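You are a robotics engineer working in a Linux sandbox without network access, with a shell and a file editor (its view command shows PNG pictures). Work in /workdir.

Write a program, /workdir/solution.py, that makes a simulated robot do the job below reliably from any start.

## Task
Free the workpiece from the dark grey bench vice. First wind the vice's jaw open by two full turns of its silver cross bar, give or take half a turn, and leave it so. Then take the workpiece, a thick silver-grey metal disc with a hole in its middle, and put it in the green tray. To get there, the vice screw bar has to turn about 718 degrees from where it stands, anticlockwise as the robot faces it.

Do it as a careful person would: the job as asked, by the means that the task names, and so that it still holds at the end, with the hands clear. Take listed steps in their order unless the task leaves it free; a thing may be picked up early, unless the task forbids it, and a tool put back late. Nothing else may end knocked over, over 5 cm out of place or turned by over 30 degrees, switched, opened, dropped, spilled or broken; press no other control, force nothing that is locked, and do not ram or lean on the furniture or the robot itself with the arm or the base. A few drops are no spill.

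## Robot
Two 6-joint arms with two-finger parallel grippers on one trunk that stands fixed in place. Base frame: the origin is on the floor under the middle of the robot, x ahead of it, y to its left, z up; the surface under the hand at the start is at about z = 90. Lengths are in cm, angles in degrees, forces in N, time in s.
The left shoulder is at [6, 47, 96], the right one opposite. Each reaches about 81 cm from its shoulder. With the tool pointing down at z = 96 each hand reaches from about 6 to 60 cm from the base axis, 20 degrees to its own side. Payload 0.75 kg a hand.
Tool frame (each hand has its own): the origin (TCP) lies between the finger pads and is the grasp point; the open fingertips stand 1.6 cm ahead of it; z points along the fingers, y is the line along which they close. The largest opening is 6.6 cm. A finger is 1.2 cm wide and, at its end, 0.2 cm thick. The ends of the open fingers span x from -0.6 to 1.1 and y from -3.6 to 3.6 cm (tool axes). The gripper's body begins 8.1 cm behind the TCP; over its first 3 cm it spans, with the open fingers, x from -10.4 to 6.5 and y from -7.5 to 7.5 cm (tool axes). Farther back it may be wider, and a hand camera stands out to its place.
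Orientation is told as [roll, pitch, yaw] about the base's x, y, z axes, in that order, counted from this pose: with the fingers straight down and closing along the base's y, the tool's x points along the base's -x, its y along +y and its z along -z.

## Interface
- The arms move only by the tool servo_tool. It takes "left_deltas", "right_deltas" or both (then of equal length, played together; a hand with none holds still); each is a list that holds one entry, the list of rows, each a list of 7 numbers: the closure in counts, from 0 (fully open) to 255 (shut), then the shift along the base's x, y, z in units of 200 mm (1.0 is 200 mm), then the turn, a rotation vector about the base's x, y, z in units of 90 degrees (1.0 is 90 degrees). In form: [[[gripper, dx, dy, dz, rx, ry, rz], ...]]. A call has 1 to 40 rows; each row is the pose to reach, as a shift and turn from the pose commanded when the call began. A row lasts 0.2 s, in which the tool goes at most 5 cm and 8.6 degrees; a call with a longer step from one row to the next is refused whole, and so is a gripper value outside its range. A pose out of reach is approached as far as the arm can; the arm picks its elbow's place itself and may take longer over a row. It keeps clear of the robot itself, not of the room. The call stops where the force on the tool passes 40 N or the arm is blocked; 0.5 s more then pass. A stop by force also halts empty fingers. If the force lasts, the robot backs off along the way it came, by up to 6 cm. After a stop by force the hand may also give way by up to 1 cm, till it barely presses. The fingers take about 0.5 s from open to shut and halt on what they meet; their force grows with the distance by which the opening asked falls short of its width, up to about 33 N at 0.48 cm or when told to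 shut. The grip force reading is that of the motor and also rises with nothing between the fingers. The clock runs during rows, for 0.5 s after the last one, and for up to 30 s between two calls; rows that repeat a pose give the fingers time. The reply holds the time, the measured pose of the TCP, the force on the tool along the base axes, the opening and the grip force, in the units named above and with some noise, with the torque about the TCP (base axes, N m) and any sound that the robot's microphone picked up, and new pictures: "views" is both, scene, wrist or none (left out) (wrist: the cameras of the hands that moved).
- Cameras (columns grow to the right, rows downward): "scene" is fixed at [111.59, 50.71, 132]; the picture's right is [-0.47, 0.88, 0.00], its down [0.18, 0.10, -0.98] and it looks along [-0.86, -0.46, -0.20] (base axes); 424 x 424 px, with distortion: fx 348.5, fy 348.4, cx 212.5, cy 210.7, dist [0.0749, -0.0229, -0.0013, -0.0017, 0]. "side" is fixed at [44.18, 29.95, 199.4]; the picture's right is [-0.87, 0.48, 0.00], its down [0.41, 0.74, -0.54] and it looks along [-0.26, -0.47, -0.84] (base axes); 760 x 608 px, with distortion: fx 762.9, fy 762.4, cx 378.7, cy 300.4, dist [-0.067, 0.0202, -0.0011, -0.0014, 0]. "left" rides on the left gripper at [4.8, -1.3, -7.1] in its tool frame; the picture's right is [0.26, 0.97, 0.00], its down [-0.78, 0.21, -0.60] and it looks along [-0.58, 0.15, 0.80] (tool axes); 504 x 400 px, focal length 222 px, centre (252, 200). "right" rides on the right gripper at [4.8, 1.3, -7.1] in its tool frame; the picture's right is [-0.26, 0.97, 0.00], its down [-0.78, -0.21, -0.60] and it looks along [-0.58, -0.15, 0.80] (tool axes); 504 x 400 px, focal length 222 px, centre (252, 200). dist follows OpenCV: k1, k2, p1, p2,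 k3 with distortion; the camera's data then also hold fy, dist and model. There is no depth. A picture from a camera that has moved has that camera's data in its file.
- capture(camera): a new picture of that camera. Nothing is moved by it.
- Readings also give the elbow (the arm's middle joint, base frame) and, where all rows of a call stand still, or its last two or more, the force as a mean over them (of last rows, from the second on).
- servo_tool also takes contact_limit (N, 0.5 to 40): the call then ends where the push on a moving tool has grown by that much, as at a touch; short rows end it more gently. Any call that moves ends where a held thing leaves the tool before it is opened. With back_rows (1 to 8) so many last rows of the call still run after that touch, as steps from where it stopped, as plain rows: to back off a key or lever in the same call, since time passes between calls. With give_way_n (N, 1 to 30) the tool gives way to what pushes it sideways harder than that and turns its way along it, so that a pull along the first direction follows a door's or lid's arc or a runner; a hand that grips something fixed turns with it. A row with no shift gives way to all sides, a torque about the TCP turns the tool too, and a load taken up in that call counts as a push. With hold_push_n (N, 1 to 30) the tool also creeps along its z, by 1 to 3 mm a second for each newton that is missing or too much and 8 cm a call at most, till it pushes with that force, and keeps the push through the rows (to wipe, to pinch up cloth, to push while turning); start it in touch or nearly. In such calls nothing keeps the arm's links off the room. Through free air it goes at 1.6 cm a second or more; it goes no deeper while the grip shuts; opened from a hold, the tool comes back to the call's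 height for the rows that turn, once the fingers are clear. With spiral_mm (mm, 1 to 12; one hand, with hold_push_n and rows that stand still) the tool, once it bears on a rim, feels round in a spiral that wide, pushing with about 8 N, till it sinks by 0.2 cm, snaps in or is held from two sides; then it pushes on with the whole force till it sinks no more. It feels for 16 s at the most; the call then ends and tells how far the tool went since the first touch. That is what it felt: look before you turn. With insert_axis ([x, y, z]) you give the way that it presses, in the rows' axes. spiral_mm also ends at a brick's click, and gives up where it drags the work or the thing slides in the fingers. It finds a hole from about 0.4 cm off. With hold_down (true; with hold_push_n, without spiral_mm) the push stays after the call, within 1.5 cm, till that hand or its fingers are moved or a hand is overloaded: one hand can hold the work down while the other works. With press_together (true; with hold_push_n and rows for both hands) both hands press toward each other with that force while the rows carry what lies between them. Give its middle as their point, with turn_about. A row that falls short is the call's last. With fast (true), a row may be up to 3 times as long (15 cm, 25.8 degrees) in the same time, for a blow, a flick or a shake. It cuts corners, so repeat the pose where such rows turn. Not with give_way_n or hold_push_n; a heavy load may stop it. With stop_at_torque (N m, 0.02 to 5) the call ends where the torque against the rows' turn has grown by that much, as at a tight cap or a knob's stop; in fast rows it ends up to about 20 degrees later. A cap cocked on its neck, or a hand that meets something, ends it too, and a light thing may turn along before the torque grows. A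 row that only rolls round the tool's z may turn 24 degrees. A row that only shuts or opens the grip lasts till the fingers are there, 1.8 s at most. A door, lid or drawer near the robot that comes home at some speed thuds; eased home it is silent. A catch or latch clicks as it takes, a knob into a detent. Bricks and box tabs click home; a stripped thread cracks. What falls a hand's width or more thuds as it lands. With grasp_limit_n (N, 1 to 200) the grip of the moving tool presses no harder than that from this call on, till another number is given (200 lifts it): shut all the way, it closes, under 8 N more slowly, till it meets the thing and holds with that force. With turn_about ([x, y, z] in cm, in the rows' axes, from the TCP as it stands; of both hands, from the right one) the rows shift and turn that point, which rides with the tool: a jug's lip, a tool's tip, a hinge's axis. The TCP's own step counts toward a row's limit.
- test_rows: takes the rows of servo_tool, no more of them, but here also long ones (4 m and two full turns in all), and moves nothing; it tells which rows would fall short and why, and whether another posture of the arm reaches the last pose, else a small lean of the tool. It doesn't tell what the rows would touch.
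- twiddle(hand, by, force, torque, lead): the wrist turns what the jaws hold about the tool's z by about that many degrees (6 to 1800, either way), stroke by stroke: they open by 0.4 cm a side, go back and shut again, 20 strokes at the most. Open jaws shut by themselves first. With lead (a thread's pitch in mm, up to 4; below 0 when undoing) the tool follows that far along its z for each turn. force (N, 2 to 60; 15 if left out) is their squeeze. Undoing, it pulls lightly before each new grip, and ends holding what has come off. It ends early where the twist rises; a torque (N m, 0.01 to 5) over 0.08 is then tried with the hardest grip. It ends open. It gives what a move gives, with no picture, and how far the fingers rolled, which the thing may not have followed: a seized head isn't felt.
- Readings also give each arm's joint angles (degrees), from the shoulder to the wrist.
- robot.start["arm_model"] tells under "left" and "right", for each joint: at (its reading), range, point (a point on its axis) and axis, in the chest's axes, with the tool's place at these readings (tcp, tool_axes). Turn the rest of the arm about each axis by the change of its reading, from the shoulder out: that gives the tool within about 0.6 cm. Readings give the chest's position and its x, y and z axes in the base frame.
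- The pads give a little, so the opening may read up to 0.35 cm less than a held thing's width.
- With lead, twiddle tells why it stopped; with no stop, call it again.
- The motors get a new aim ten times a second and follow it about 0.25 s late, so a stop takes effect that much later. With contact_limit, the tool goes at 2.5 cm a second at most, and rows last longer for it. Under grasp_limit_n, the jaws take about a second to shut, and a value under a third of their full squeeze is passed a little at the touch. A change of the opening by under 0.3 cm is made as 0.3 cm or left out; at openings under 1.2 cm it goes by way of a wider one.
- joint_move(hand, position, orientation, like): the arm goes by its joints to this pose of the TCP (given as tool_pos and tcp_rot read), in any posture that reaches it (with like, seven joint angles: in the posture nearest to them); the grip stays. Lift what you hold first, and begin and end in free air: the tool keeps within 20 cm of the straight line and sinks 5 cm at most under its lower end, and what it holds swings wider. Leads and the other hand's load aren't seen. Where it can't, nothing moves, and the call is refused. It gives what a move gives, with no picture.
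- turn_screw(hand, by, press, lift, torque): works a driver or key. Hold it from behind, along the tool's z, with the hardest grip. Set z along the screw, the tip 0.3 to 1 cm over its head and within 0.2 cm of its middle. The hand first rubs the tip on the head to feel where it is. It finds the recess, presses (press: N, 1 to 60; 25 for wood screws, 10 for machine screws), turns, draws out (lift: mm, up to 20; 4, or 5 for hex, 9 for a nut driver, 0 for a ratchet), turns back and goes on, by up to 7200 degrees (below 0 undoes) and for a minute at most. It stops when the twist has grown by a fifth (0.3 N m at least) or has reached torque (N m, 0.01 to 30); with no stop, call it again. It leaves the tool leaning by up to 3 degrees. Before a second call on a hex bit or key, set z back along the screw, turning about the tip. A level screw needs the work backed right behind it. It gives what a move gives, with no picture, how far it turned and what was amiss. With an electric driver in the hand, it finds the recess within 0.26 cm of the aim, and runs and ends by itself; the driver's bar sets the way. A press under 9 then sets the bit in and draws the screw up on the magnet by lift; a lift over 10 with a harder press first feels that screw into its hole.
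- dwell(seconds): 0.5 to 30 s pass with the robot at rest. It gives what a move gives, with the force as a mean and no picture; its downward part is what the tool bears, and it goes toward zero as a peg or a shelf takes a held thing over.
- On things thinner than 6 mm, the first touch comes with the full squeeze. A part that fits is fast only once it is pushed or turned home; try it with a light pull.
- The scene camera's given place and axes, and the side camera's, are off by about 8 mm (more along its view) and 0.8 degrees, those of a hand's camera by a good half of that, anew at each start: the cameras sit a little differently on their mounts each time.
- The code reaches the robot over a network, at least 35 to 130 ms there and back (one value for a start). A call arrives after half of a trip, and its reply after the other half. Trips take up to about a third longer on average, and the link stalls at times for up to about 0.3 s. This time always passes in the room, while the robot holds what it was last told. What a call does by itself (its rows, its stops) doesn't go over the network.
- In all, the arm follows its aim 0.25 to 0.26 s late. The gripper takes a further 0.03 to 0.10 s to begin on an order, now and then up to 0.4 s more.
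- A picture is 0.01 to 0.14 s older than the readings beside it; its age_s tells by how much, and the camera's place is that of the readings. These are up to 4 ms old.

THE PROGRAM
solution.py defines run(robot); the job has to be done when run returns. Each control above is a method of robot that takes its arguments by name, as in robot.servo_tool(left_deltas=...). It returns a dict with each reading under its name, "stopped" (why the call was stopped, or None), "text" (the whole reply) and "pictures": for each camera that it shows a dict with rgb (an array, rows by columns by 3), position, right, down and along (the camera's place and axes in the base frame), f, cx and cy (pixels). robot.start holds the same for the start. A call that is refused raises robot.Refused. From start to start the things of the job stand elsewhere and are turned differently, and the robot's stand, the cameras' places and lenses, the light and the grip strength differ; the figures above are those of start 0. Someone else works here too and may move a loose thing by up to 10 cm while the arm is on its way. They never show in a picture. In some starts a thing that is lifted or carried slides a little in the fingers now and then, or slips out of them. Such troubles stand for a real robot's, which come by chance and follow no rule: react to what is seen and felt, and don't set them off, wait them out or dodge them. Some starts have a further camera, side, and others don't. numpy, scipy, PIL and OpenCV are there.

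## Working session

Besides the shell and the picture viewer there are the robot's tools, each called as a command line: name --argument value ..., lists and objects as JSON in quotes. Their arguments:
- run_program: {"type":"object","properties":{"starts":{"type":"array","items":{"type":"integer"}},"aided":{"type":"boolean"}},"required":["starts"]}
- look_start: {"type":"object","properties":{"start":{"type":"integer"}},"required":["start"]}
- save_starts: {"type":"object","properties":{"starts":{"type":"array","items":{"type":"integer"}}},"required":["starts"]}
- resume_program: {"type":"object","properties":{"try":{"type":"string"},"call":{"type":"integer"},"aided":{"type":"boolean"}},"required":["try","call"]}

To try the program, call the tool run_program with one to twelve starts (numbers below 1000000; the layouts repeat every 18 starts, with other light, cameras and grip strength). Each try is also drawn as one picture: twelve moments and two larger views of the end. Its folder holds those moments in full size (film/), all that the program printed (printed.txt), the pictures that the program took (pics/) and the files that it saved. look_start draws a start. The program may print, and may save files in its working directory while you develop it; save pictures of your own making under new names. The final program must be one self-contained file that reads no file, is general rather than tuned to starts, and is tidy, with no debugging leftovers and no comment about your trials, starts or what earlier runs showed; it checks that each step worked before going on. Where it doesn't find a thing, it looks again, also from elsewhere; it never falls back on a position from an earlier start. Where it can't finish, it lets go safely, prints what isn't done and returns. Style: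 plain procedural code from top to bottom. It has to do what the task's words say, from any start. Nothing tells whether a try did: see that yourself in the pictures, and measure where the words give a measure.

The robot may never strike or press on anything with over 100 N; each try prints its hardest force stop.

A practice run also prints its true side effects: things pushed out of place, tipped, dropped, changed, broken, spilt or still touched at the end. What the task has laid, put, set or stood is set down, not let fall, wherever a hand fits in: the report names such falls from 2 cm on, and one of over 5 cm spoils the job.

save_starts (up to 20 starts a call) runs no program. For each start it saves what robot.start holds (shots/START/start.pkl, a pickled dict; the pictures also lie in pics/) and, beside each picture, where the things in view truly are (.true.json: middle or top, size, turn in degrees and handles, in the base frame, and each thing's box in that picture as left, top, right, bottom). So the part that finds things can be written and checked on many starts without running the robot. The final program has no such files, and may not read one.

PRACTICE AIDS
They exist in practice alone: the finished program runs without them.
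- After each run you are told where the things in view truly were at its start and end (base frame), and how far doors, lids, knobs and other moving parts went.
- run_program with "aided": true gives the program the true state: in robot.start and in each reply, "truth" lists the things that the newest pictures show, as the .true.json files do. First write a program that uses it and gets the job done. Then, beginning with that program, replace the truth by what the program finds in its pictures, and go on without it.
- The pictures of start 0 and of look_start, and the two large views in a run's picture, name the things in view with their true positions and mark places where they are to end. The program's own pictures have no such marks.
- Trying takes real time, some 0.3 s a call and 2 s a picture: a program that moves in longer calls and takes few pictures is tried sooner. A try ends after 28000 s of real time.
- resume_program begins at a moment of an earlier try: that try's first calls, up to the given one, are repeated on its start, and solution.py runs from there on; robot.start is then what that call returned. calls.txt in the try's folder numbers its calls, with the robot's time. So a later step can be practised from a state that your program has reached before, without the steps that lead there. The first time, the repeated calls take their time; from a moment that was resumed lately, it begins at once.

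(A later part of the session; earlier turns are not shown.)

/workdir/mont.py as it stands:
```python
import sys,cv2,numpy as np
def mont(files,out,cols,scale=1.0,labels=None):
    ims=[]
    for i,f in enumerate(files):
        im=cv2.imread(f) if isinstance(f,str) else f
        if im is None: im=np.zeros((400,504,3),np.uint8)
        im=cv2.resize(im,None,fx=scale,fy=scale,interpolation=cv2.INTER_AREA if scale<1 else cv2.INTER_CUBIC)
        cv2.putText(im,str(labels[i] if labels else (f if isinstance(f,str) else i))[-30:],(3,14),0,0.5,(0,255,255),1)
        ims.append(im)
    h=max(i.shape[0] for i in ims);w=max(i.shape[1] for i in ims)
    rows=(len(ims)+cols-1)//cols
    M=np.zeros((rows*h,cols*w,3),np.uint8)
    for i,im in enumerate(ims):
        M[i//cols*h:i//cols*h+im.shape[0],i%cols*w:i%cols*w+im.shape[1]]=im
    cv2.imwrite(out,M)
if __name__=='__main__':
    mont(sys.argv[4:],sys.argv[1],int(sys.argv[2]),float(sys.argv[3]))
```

View /workdir/v/side.png

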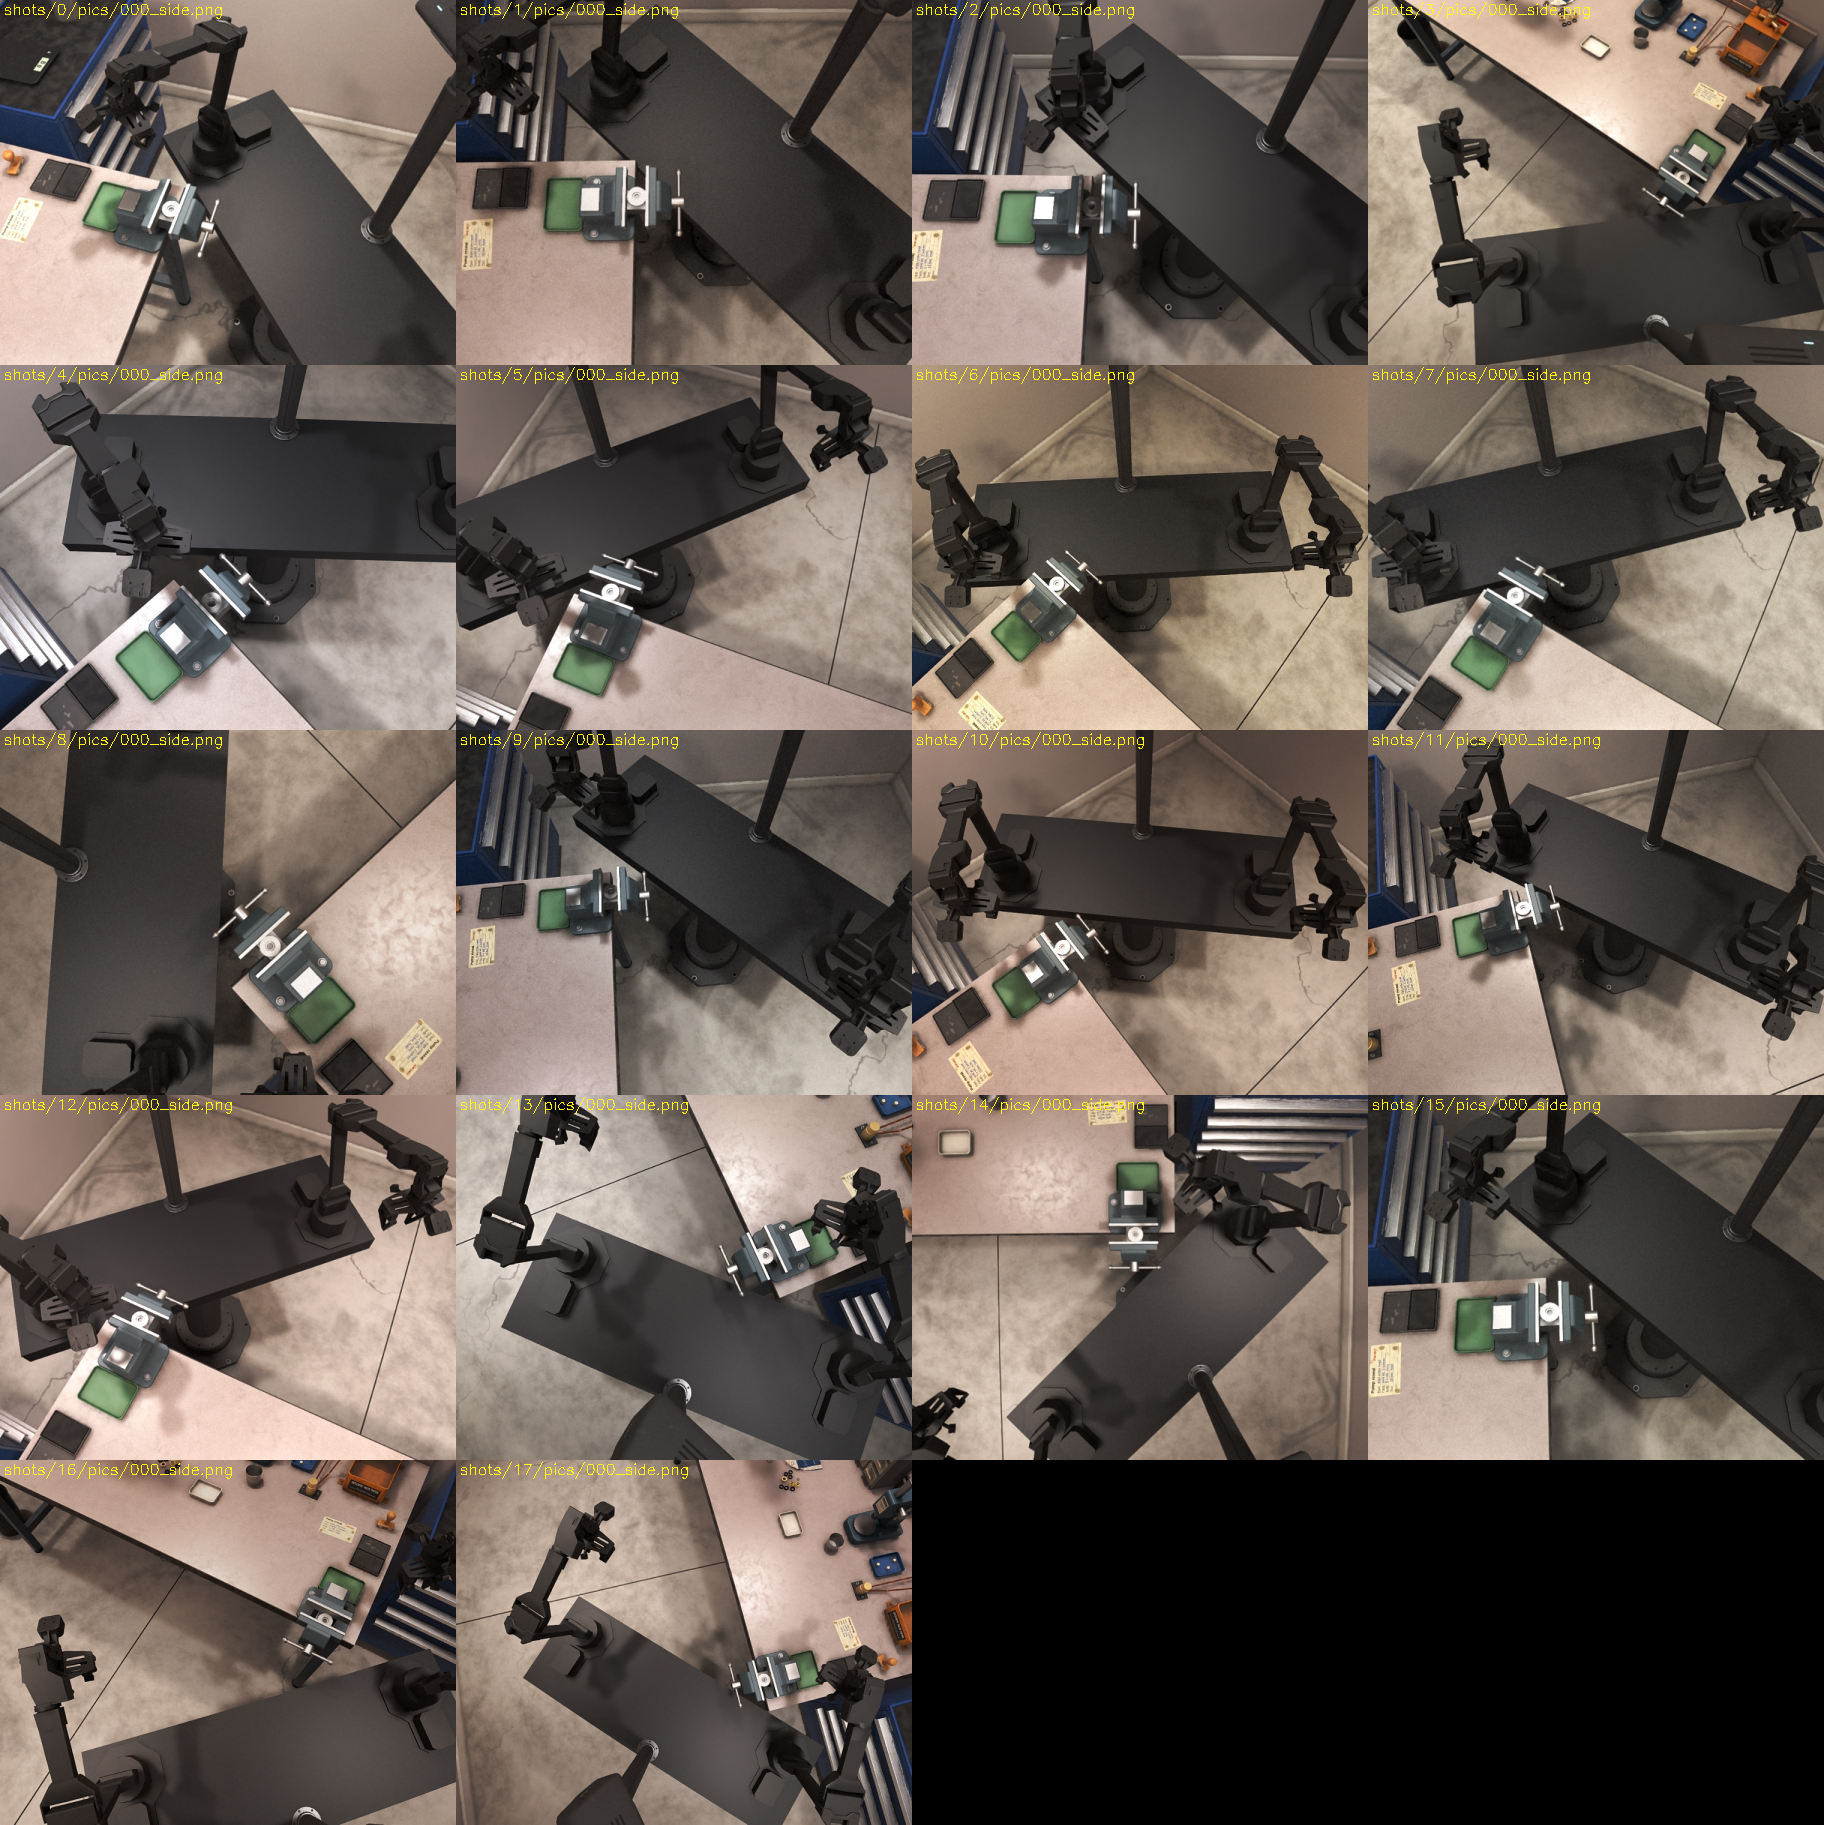

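View /workdir/v/right.png

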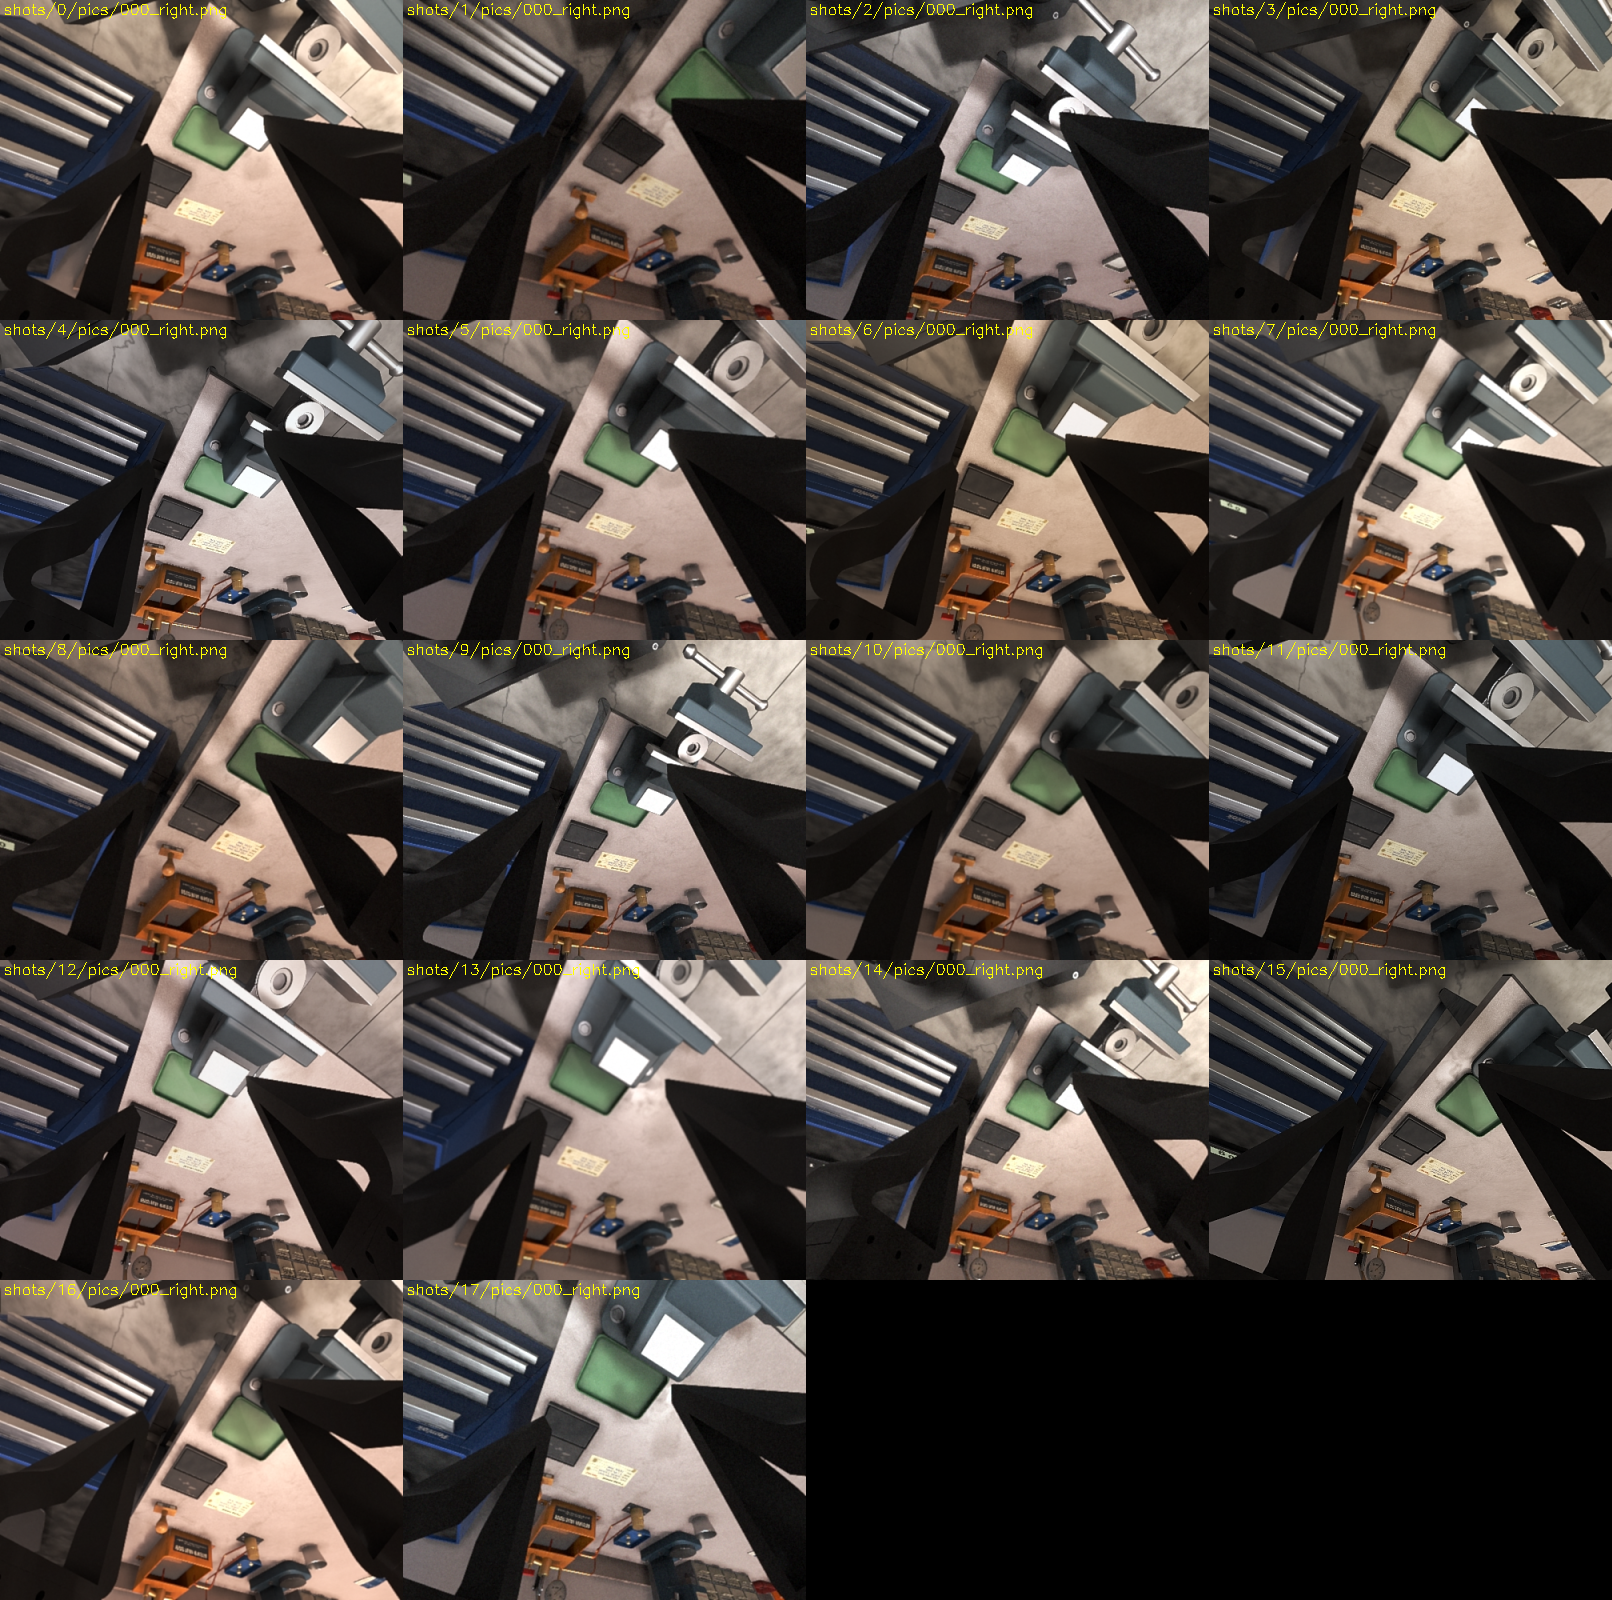

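```bash
cd /workdir; cat > crop.py <<'E'
import cv2,json,numpy as np
from mont import mont
ims=[]
for s in [1,4,8,14,15,3]:
    t=json.load(open(f'shots/{s}/pics/000_side.true.json'))['things']
    b=[x for x in t if x['name']=='seal carrier'][0]['box']
    cx,cy=(b[0]+b[2])//2,(b[1]+b[3])//2
    im=cv2.imread(f'shots/{s}/pics/000_side.png')
    im=cv2.copyMakeBorder(im,200,200,200,200,0)
    ims.append(im[cy+200-110:cy+200+110,cx+200-130:cx+200+130])
mont(ims,'v/c.png',3,2.4)
ims=[]
for s in [0,1,2,4,8,11]:
    t=json.load(open(f'shots/{s}/pics/000_scene.true.json'))['things']
    b=[x for x in t if x['name']=='seal carrier'][0]['box']
    cx,cy=(b[0]+b[2])//2,(b[1]+b[3])//2
    im=cv2.imread(f'shots/{s}/pics/000_scene.png')
    im=cv2.copyMakeBorder(im,200,200,200,200,0)
    ims.append(im[cy+200-40:cy+200+70,cx+200-80:cx+200+70])
mont(ims,'v/d.png',3,4)
E
python3 crop.py; python3 - <<'E'
import pickle,numpy as np
from scipy.spatial.transform import Rotation as Ro
np.set_printoptions(precision=2,suppress=True,linewidth=200)
for s in range(18):
    d=pickle.load(open(f'/workdir/shots/{s}/start.pkl','rb'))
    out=[]
    for h in ['left','right']:
        R=Ro.from_euler('xyz',d[h+'_tcp_rot'],degrees=True).as_matrix()@np.diag([-1,1,-1])
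        p=d['pictures'][h]
        out+= [R.T@(p['position']-d[h+'_tool_pos']),R.T@p['along'],R.T@p['right'],p['f'],p['rgb'].shape[:2],p.get('dist')]
    print(s,*out)
for s in range(18):
    d=pickle.load(open(f'/workdir/shots/{s}/start.pkl','rb'))
    print(s,[(c,d['pictures'][c]['rgb'].shape[:2],d['pictures'][c]['f'],d['pictures'][c].get('model'),d['pictures'][c].get('dist')) for c in ['scene','side']])
E
```

```text
0 [ 4.9  -1.35 -7.08] [-0.58  0.16  0.8 ] [ 0.26  0.97 -0.  ] 222.4 (400, 504) None [ 4.82  1.2  -7.02] [-0.58 -0.15  0.8 ] [-0.26  0.97 -0.  ] 222.4 (400, 504) None
1 [ 4.75 -1.11 -7.08] [-0.58  0.15  0.8 ] [ 0.25  0.97 -0.  ] 222.4 (400, 504) None [ 4.8   1.34 -7.  ] [-0.58 -0.15  0.8 ] [-0.26  0.97  0.  ] 222.4 (400, 504) None
2 [ 4.93 -1.14 -7.07] [-0.58  0.15  0.8 ] [0.26 0.97 0.  ] 222.4 (400, 504) None [ 4.88  1.29 -7.02] [-0.58 -0.15  0.8 ] [-0.25  0.97  0.  ] 222.4 (400, 504) None
3 [ 4.89 -1.15 -7.04] [-0.58  0.15  0.8 ] [ 0.26  0.97 -0.  ] 222.4 (400, 504) None [ 4.9   1.32 -6.93] [-0.58 -0.15  0.8 ] [-0.26  0.97 -0.  ] 222.4 (400, 504) None
4 [ 4.59 -1.17 -7.06] [-0.57  0.15  0.8 ] [ 0.26  0.97 -0.  ] 222.4 (400, 504) None [ 4.72  1.37 -6.95] [-0.58 -0.15  0.8 ] [-0.26  0.97  0.  ] 222.4 (400, 504) None
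5 [ 4.84 -1.14 -7.08] [-0.58  0.15  0.8 ] [0.26 0.97 0.  ] 222.4 (400, 504) None [ 4.84  1.35 -6.99] [-0.58 -0.15  0.8 ] [-0.26  0.97 -0.  ] 222.4 (400, 504) None
6 [ 4.67 -1.27 -7.06] [-0.58  0.15  0.8 ] [ 0.26  0.97 -0.  ] 222.4 (400, 504) None [ 4.72  1.32 -6.97] [-0.58 -0.15  0.8 ] [-0.26  0.97 -0.  ] 222.4 (400, 504) None
7 [ 4.67 -1.27 -7.07] [-0.58  0.15  0.8 ] [0.26 0.97 0.  ] 222.4 (400, 504) None [ 4.72  1.3  -6.99] [-0.58 -0.15  0.8 ] [-0.26  0.97  0.  ] 222.4 (400, 504) None
8 [ 4.65 -1.36 -7.07] [-0.58  0.15  0.8 ] [ 0.26  0.97 -0.  ] 222.4 (400, 504) None [ 4.72  1.27 -6.95] [-0.58 -0.15  0.8 ] [-0.26  0.97  0.  ] 222.4 (400, 504) None
9 [ 4.62 -1.28 -7.05] [-0.58  0.15  0.8 ] [0.26 0.97 0.  ] 222.4 (400, 504) None [ 4.73  1.28 -6.98] [-0.58 -0.15  0.8 ] [-0.25  0.97  0.  ] 222.4 (400, 504) None
10 [ 4.95 -1.15 -7.05] [-0.58  0.15  0.8 ] [ 0.26  0.97 -0.  ] 222.4 (400, 504) None [ 4.91  1.32 -6.95] [-0.58 -0.15  0.8 ] [-0.26  0.97 -0.  ] 222.4 (400, 504) None
11 [ 4.92 -1.4  -7.06] [-0.58  0.15  0.8 ] [0.26 0.97 0.  ] 222.4 (400, 504) None [ 4.85  1.18 -7.01] [-0.58 -0.15  0.8 ] [-0.26  0.97  0.  ] 222.4 (400, 504) None
12 [ 4.93 -1.38 -7.08] [-0.58  0.15  0.8 ] [ 0.25  0.97 -0.  ] 222.4 (400, 504) None [ 4.79  1.23 -7.01] [-0.58 -0.15  0.8 ] [-0.26  0.97 -0.  ] 222.4 (400, 504) None
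13 [ 4.63 -1.31 -7.04] [-0.58  0.15  0.8 ] [ 0.26  0.97 -0.  ] 222.4 (400, 504) None [ 4.71  1.33 -6.98] [-0.58 -0.15  0.8 ] [-0.26  0.97 -0.  ] 222.4 (400, 504) None
14 [ 4.62 -1.34 -7.06] [-0.58  0.15  0.8 ] [ 0.26  0.97 -0.  ] 222.4 (400, 504) None [ 4.47  1.21 -6.65] [-0.58 -0.15  0.8 ] [-0.26  0.97 -0.  ] 222.4 (400, 504) None
15 [ 4.72 -1.18 -7.05] [-0.58  0.15  0.8 ] [ 0.26  0.97 -0.  ] 222.4 (400, 504) None [ 4.79  1.36 -7.  ] [-0.58 -0.15  0.8 ] [-0.26  0.97  0.  ] 222.4 (400, 504) None
16 [ 4.75 -1.41 -7.04] [-0.58  0.15  0.8 ] [ 0.25  0.97 -0.  ] 222.4 (400, 504) None [ 4.86  1.25 -6.86] [-0.58 -0.15  0.8 ] [-0.26  0.97  0.  ] 222.4 (400, 504) None
17 [ 4.91 -1.19 -7.07] [-0.58  0.15  0.8 ] [0.26 0.97 0.  ] 222.4 (400, 504) None [ 4.88  1.27 -6.99] [-0.58 -0.15  0.8 ] [-0.26  0.97  0.  ] 222.4 (400, 504) None
0 [('scene', (424, 424), 348.5, 'radial', array([ 0.07, -0.02, -0.  , -0.  ,  0.  ])), ('side', (608, 760), 762.9, 'radial', array([-0.07,  0.02, -0.  , -0.  ,  0.  ]))]
1 [('scene', (424, 424), 446.0, 'radial', array([ 0.07, -0.02, -0.  , -0.  ,  0.  ])), ('side', (608, 760), 743.8, 'radial', array([-0.07,  0.02, -0.  , -0.  ,  0.  ]))]
2 [('scene', (424, 424), 364.1, 'radial', array([ 0.07, -0.02, -0.  , -0.  ,  0.  ])), ('side', (608, 760), 762.9, 'radial', array([-0.07,  0.02, -0.  , -0.  ,  0.  ]))]
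3 [('scene', (424, 424), 560.9, 'radial', array([ 0.07, -0.02, -0.  , -0.  ,  0.  ])), ('side', (608, 760), 508.0, 'radial', array([-0.07,  0.02, -0.  , -0.  ,  0.  ]))]
4 [('scene', (424, 424), 460.8, 'radial', array([ 0.07, -0.02, -0.  , -0.  ,  0.  ])), ('side', (608, 760), 762.9, 'radial', array([-0.07,  0.02, -0.  , -0.  ,  0.  ]))]
5 [('scene', (424, 424), 560.9, 'radial', array([ 0.07, -0.02, -0.  , -0.  ,  0.  ])), ('side', (608, 760), 642.8, 'radial', array([-0.07,  0.02, -0.  , -0.  ,  0.  ]))]
6 [('scene', (424, 424), 364.7, 'radial', array([ 0.07, -0.02, -0.  , -0.  ,  0.  ])), ('side', (608, 760), 575.5, 'radial', array([-0.07,  0.02, -0.  , -0.  ,  0.  ]))]
7 [('scene', (424, 424), 368.8, 'radial', array([ 0.07, -0.02, -0.  , -0.  ,  0.  ])), ('side', (608, 760), 623.2, 'radial', array([-0.07,  0.02, -0.  , -0.  ,  0.  ]))]
8 [('scene', (424, 424), 328.2, 'radial', array([ 0.07, -0.02, -0.  , -0.  ,  0.  ])), ('side', (608, 760), 761.7, 'radial', array([-0.07,  0.02, -0.  , -0.  ,  0.  ]))]
9 [('scene', (424, 424), 377.5, 'radial', array([ 0.07, -0.02, -0.  , -0.  ,  0.  ])), ('side', (608, 760), 601.1, 'radial', array([-0.07,  0.02, -0.  , -0.  ,  0.  ]))]
10 [('scene', (424, 424), 334.3, 'radial', array([ 0.07, -0.02, -0.  , -0.  ,  0.  ])), ('side', (608, 760), 565.9, 'radial', array([-0.07,  0.02, -0.  , -0.  ,  0.  ]))]
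11 [('scene', (424, 424), 355.7, 'radial', array([ 0.07, -0.02, -0.  , -0.  ,  0.  ])), ('side', (608, 760), 588.0, 'radial', array([-0.07,  0.02, -0.  , -0.  ,  0.  ]))]
12 [('scene', (424, 424), 364.1, 'radial', array([ 0.07, -0.02, -0.  , -0.  ,  0.  ])), ('side', (608, 760), 647.8, 'radial', array([-0.07,  0.02, -0.  , -0.  ,  0.  ]))]
13 [('scene', (424, 424), 386.1, 'radial', array([ 0.07, -0.02, -0.  , -0.  ,  0.  ])), ('side', (608, 760), 567.6, 'radial', array([-0.07,  0.02, -0.  , -0.  ,  0.  ]))]
14 [('scene', (424, 424), 418.9, 'radial', array([ 0.07, -0.02, -0.  , -0.  ,  0.  ])), ('side', (608, 760), 552.5, 'radial', array([-0.07,  0.02, -0.  , -0.  ,  0.  ]))]
15 [('scene', (424, 424), 358.4, 'radial', array([ 0.07, -0.02, -0.  , -0.  ,  0.  ])), ('side', (608, 760), 762.9, 'radial', array([-0.07,  0.02, -0.  , -0.  ,  0.  ]))]
16 [('scene', (424, 424), 363.7, 'radial', array([ 0.07, -0.02, -0.  , -0.  ,  0.  ])), ('side', (608, 760), 581.4, 'radial', array([-0.07,  0.02, -0.  , -0.  ,  0.  ]))]
17 [('scene', (424, 424), 372.0, 'radial', array([ 0.07, -0.02, -0.  , -0.  ,  0.  ])), ('side', (608, 760), 469.1, 'radial', array([-0.07,  0.02, -0.  , -0.  ,  0.  ]))]
```

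View /workdir/v/c.png

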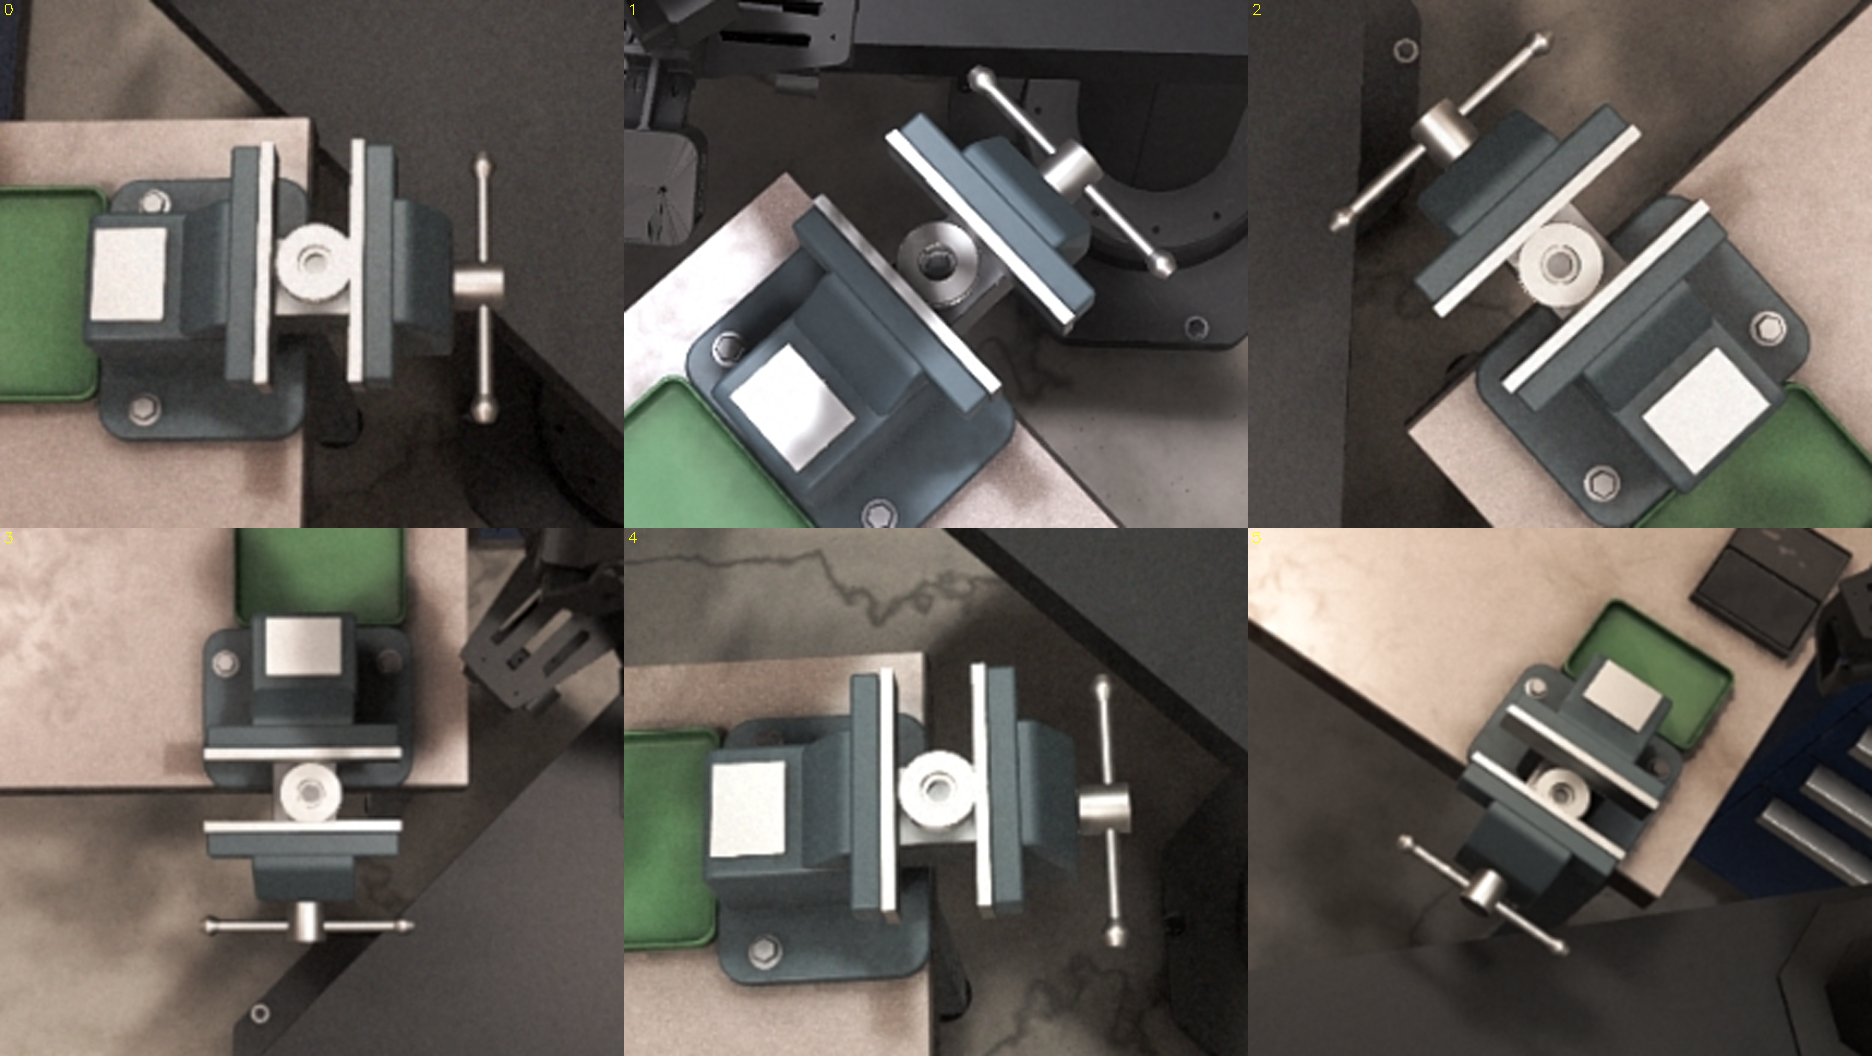

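View /workdir/v/d.png

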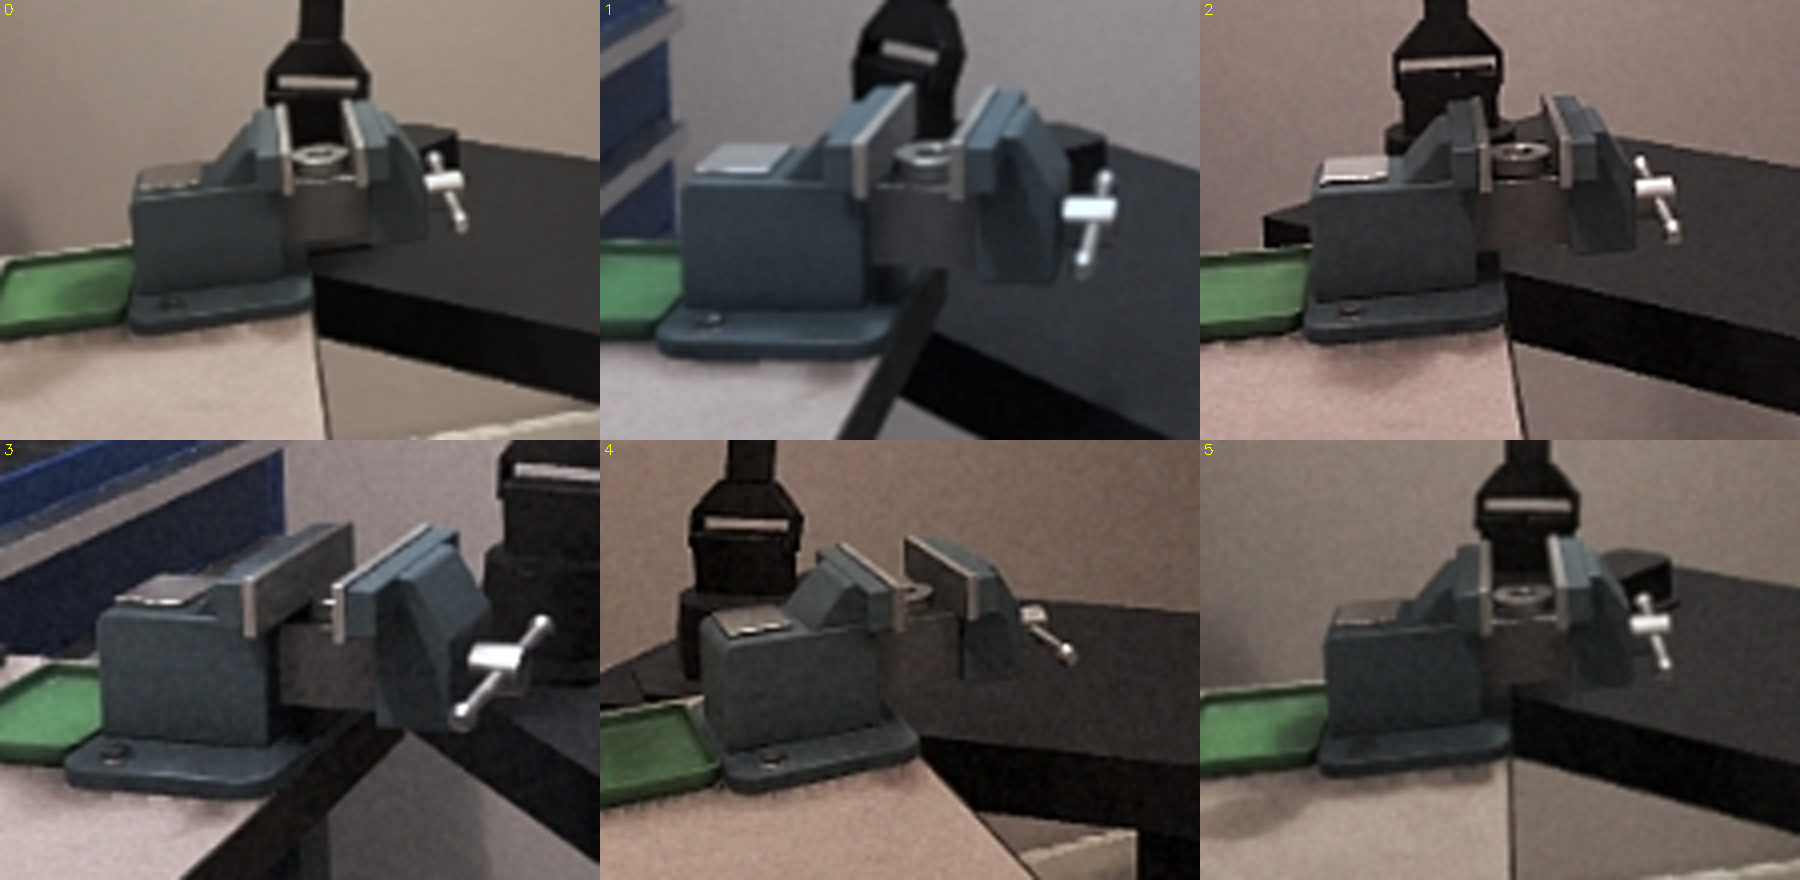

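```bash
cd /workdir; cat > kin.py <<'E'
import pickle,numpy as np,json
from scipy.spatial.transform import Rotation as Ro
from scipy.optimize import least_squares
np.set_printoptions(precision=1,suppress=True,linewidth=200)
def fk(m,q,pts=False):
    R=np.eye(3);t=np.zeros(3);P=[]
    for i in range(7):
        a=np.array(m['axis'][i]);p=np.array(m['point'][i])
        P.append(R@p+t+[0,0,96])
        if not a.any(): continue
        r=Ro.from_rotvec(a/np.linalg.norm(a)*np.radians(q[i]-m['at'][i])).as_matrix()
        t=t+R@(p-r@p);R=R@r
    out=R@m['tcp']+t+[0,0,96],R@np.array(m['tool_axes']).T
    return out+(P,) if pts else out
def ik(m,p,R,q0):
    def f(q):
        a,b=fk(m,q);return np.r_[a-p,20*Ro.from_matrix(b@R.T).as_rotvec(),q[2]]
    r=least_squares(f,q0);return r.x,np.linalg.norm(r.fun)
if __name__=='__main__':
    d=pickle.load(open('shots/0/start.pkl','rb'));m=d['arm_model']['left']
    z=np.array([1,-1,0])/2**.5
    for hub in [(22.6,-18.4),(19.1,-7.8),(29.7,-11.3),(19.1,-14.8),(19.1,-.7),(26.1,-14.8)]:
      for back in [0,8]:
        x=np.array([0,0,-1.]);R=np.c_[x,np.cross(z,x),z]
        for q0 in ([90,0,0,90,-60,-50,40],):
            q,e=ik(m,np.r_[hub,95.8]-z*back,R,np.array(q0,float));print(hub,back,q,round(e,2),fk(m,q,True)[2][3],fk(m,q,True)[2][5])
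E
python3 kin.py
```

```text
(22.6, -18.4) 0 [ 87.2  47.3   0.   75.4  59.3 -51.4 -46.4] 0.0 [  7.3  21.  112. ] [ 8.5 -4.3 95.8]
(22.6, -18.4) 8 [ 94.   38.5   0.   93.2  60.  -60.6 -40.3] 0.0 [  4.4  23.7 115.8] [ 2.8  1.4 95.8]
(19.1, -7.8) 0 [ 91.5  31.8  -0.  106.9  54.5 -62.9 -32.5] 0.0 [  5.5  26.1 118.3] [ 5.   6.3 95.8]
(19.1, -7.8) 8 [100.8  25.9   0.  119.1  60.9 -71.2 -30.1] 0.0 [  2.5  28.9 120.4] [-0.7 12.  95.8]
(29.7, -11.3) 0 [ 77.8  37.8  -0.   94.7  43.7 -51.6 -30.6] 0.0 [ 10.9  24.4 116.1] [15.6  2.8 95.8]
(29.7, -11.3) 8 [ 84.2  29.4   0.  111.8  46.3 -60.9 -27. ] 0.0 [  8.   27.2 119.2] [ 9.9  8.5 95.8]
(19.1, -14.8) 0 [ 91.2  41.4   0.   87.4  59.1 -57.3 -42. ] 0.0 [  5.5  22.7 114.6] [ 5.  -0.7 95.8]
(19.1, -14.8) 8 [ 99.   34.2   0.  102.   62.4 -66.  -37.9] 0.0 [  2.6  25.5 117.5] [-0.7  5.  95.8]
(19.1, -0.7) 0 [ 91.8  23.6   0.  123.9  51.6 -68.4 -25. ] 0.0 [  5.5  29.5 121.1] [ 5.  13.4 95.8]
(19.1, -0.7) 8 [103.5  18.5   0.  134.7  61.3 -76.3 -23.4] 0.0 [  2.5  32.3 122.6] [-0.7 19.1 95.8]
(26.1, -14.8) 0 [ 82.9  41.9   0.   86.3  51.6 -51.6 -38. ] 0.0 [  9.   22.7 114.4] [12.  -0.7 95.8]
(26.1, -14.8) 8 [ 89.6  33.5  -0.  103.4  53.5 -60.9 -33.3] 0.0 [  6.2  25.5 117.7] [ 6.3  5.  95.8]
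```

save_starts --starts '[18,19,20,21,22,23,24,25,26,27,1000,1001,1002,50003,50004,50005,777777,777778,999990,999991]'

```text
shots/18: start.pkl, pics/000_scene.true.json, pics/000_right.true.json, pics/000_left.true.json, pics/000_side.true.json
shots/19: start.pkl, pics/000_scene.true.json, pics/000_right.true.json, pics/000_left.true.json, pics/000_side.true.json
shots/20: start.pkl, pics/000_scene.true.json, pics/000_right.true.json, pics/000_left.true.json, pics/000_side.true.json
shots/21: start.pkl, pics/000_scene.true.json, pics/000_right.true.json, pics/000_left.true.json, pics/000_side.true.json
shots/22: start.pkl, pics/000_scene.true.json, pics/000_right.true.json, pics/000_left.true.json, pics/000_side.true.json
shots/23: start.pkl, pics/000_scene.true.json, pics/000_right.true.json, pics/000_left.true.json, pics/000_side.true.json
shots/24: start.pkl, pics/000_scene.true.json, pics/000_right.true.json, pics/000_left.true.json, pics/000_side.true.json
shots/25: start.pkl, pics/000_scene.true.json, pics/000_right.true.json, pics/000_left.true.json, pics/000_side.true.json
shots/26: start.pkl, pics/000_scene.true.json, pics/000_right.true.json, pics/000_left.true.json, pics/000_side.true.json
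shots/27: start.pkl, pics/000_scene.true.json, pics/000_right.true.json, pics/000_left.true.json, pics/000_side.true.json
shots/1000: start.pkl, pics/000_scene.true.json, pics/000_right.true.json, pics/000_left.true.json, pics/000_side.true.json
shots/1001: start.pkl, pics/000_scene.true.json, pics/000_right.true.json, pics/000_left.true.json, pics/000_side.true.json
shots/1002: start.pkl, pics/000_scene.true.json, pics/000_right.true.json, pics/000_left.true.json, pics/000_side.true.json
shots/50003: start.pkl, pics/000_scene.true.json, pics/000_right.true.json, pics/000_left.true.json, pics/000_side.true.json
shots/50004: start.pkl, pics/000_scene.true.json, pics/000_right.true.json, pics/000_left.true.json, pics/000_side.true.json
shots/50005: start.pkl, pics/000_scene.true.json, pics/000_right.true.json, pics/000_left.true.json, pics/000_side.true.json
shots/777777: start.pkl, pics/000_scene.true.json, pics/000_right.true.json, pics/000_left.true.json, pics/000_side.true.json
shots/777778: start.pkl, pics/000_scene.true.json, pics/000_right.true.json, pics/000_left.true.json, pics/000_side.true.json
shots/999990: start.pkl, pics/000_scene.true.json, pics/000_right.true.json, pics/000_left.true.json, pics/000_side.true.json
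shots/999991: start.pkl, pics/000_scene.true.json, pics/000_right.true.json, pics/000_left.true.json, pics/000_side.true.json
```

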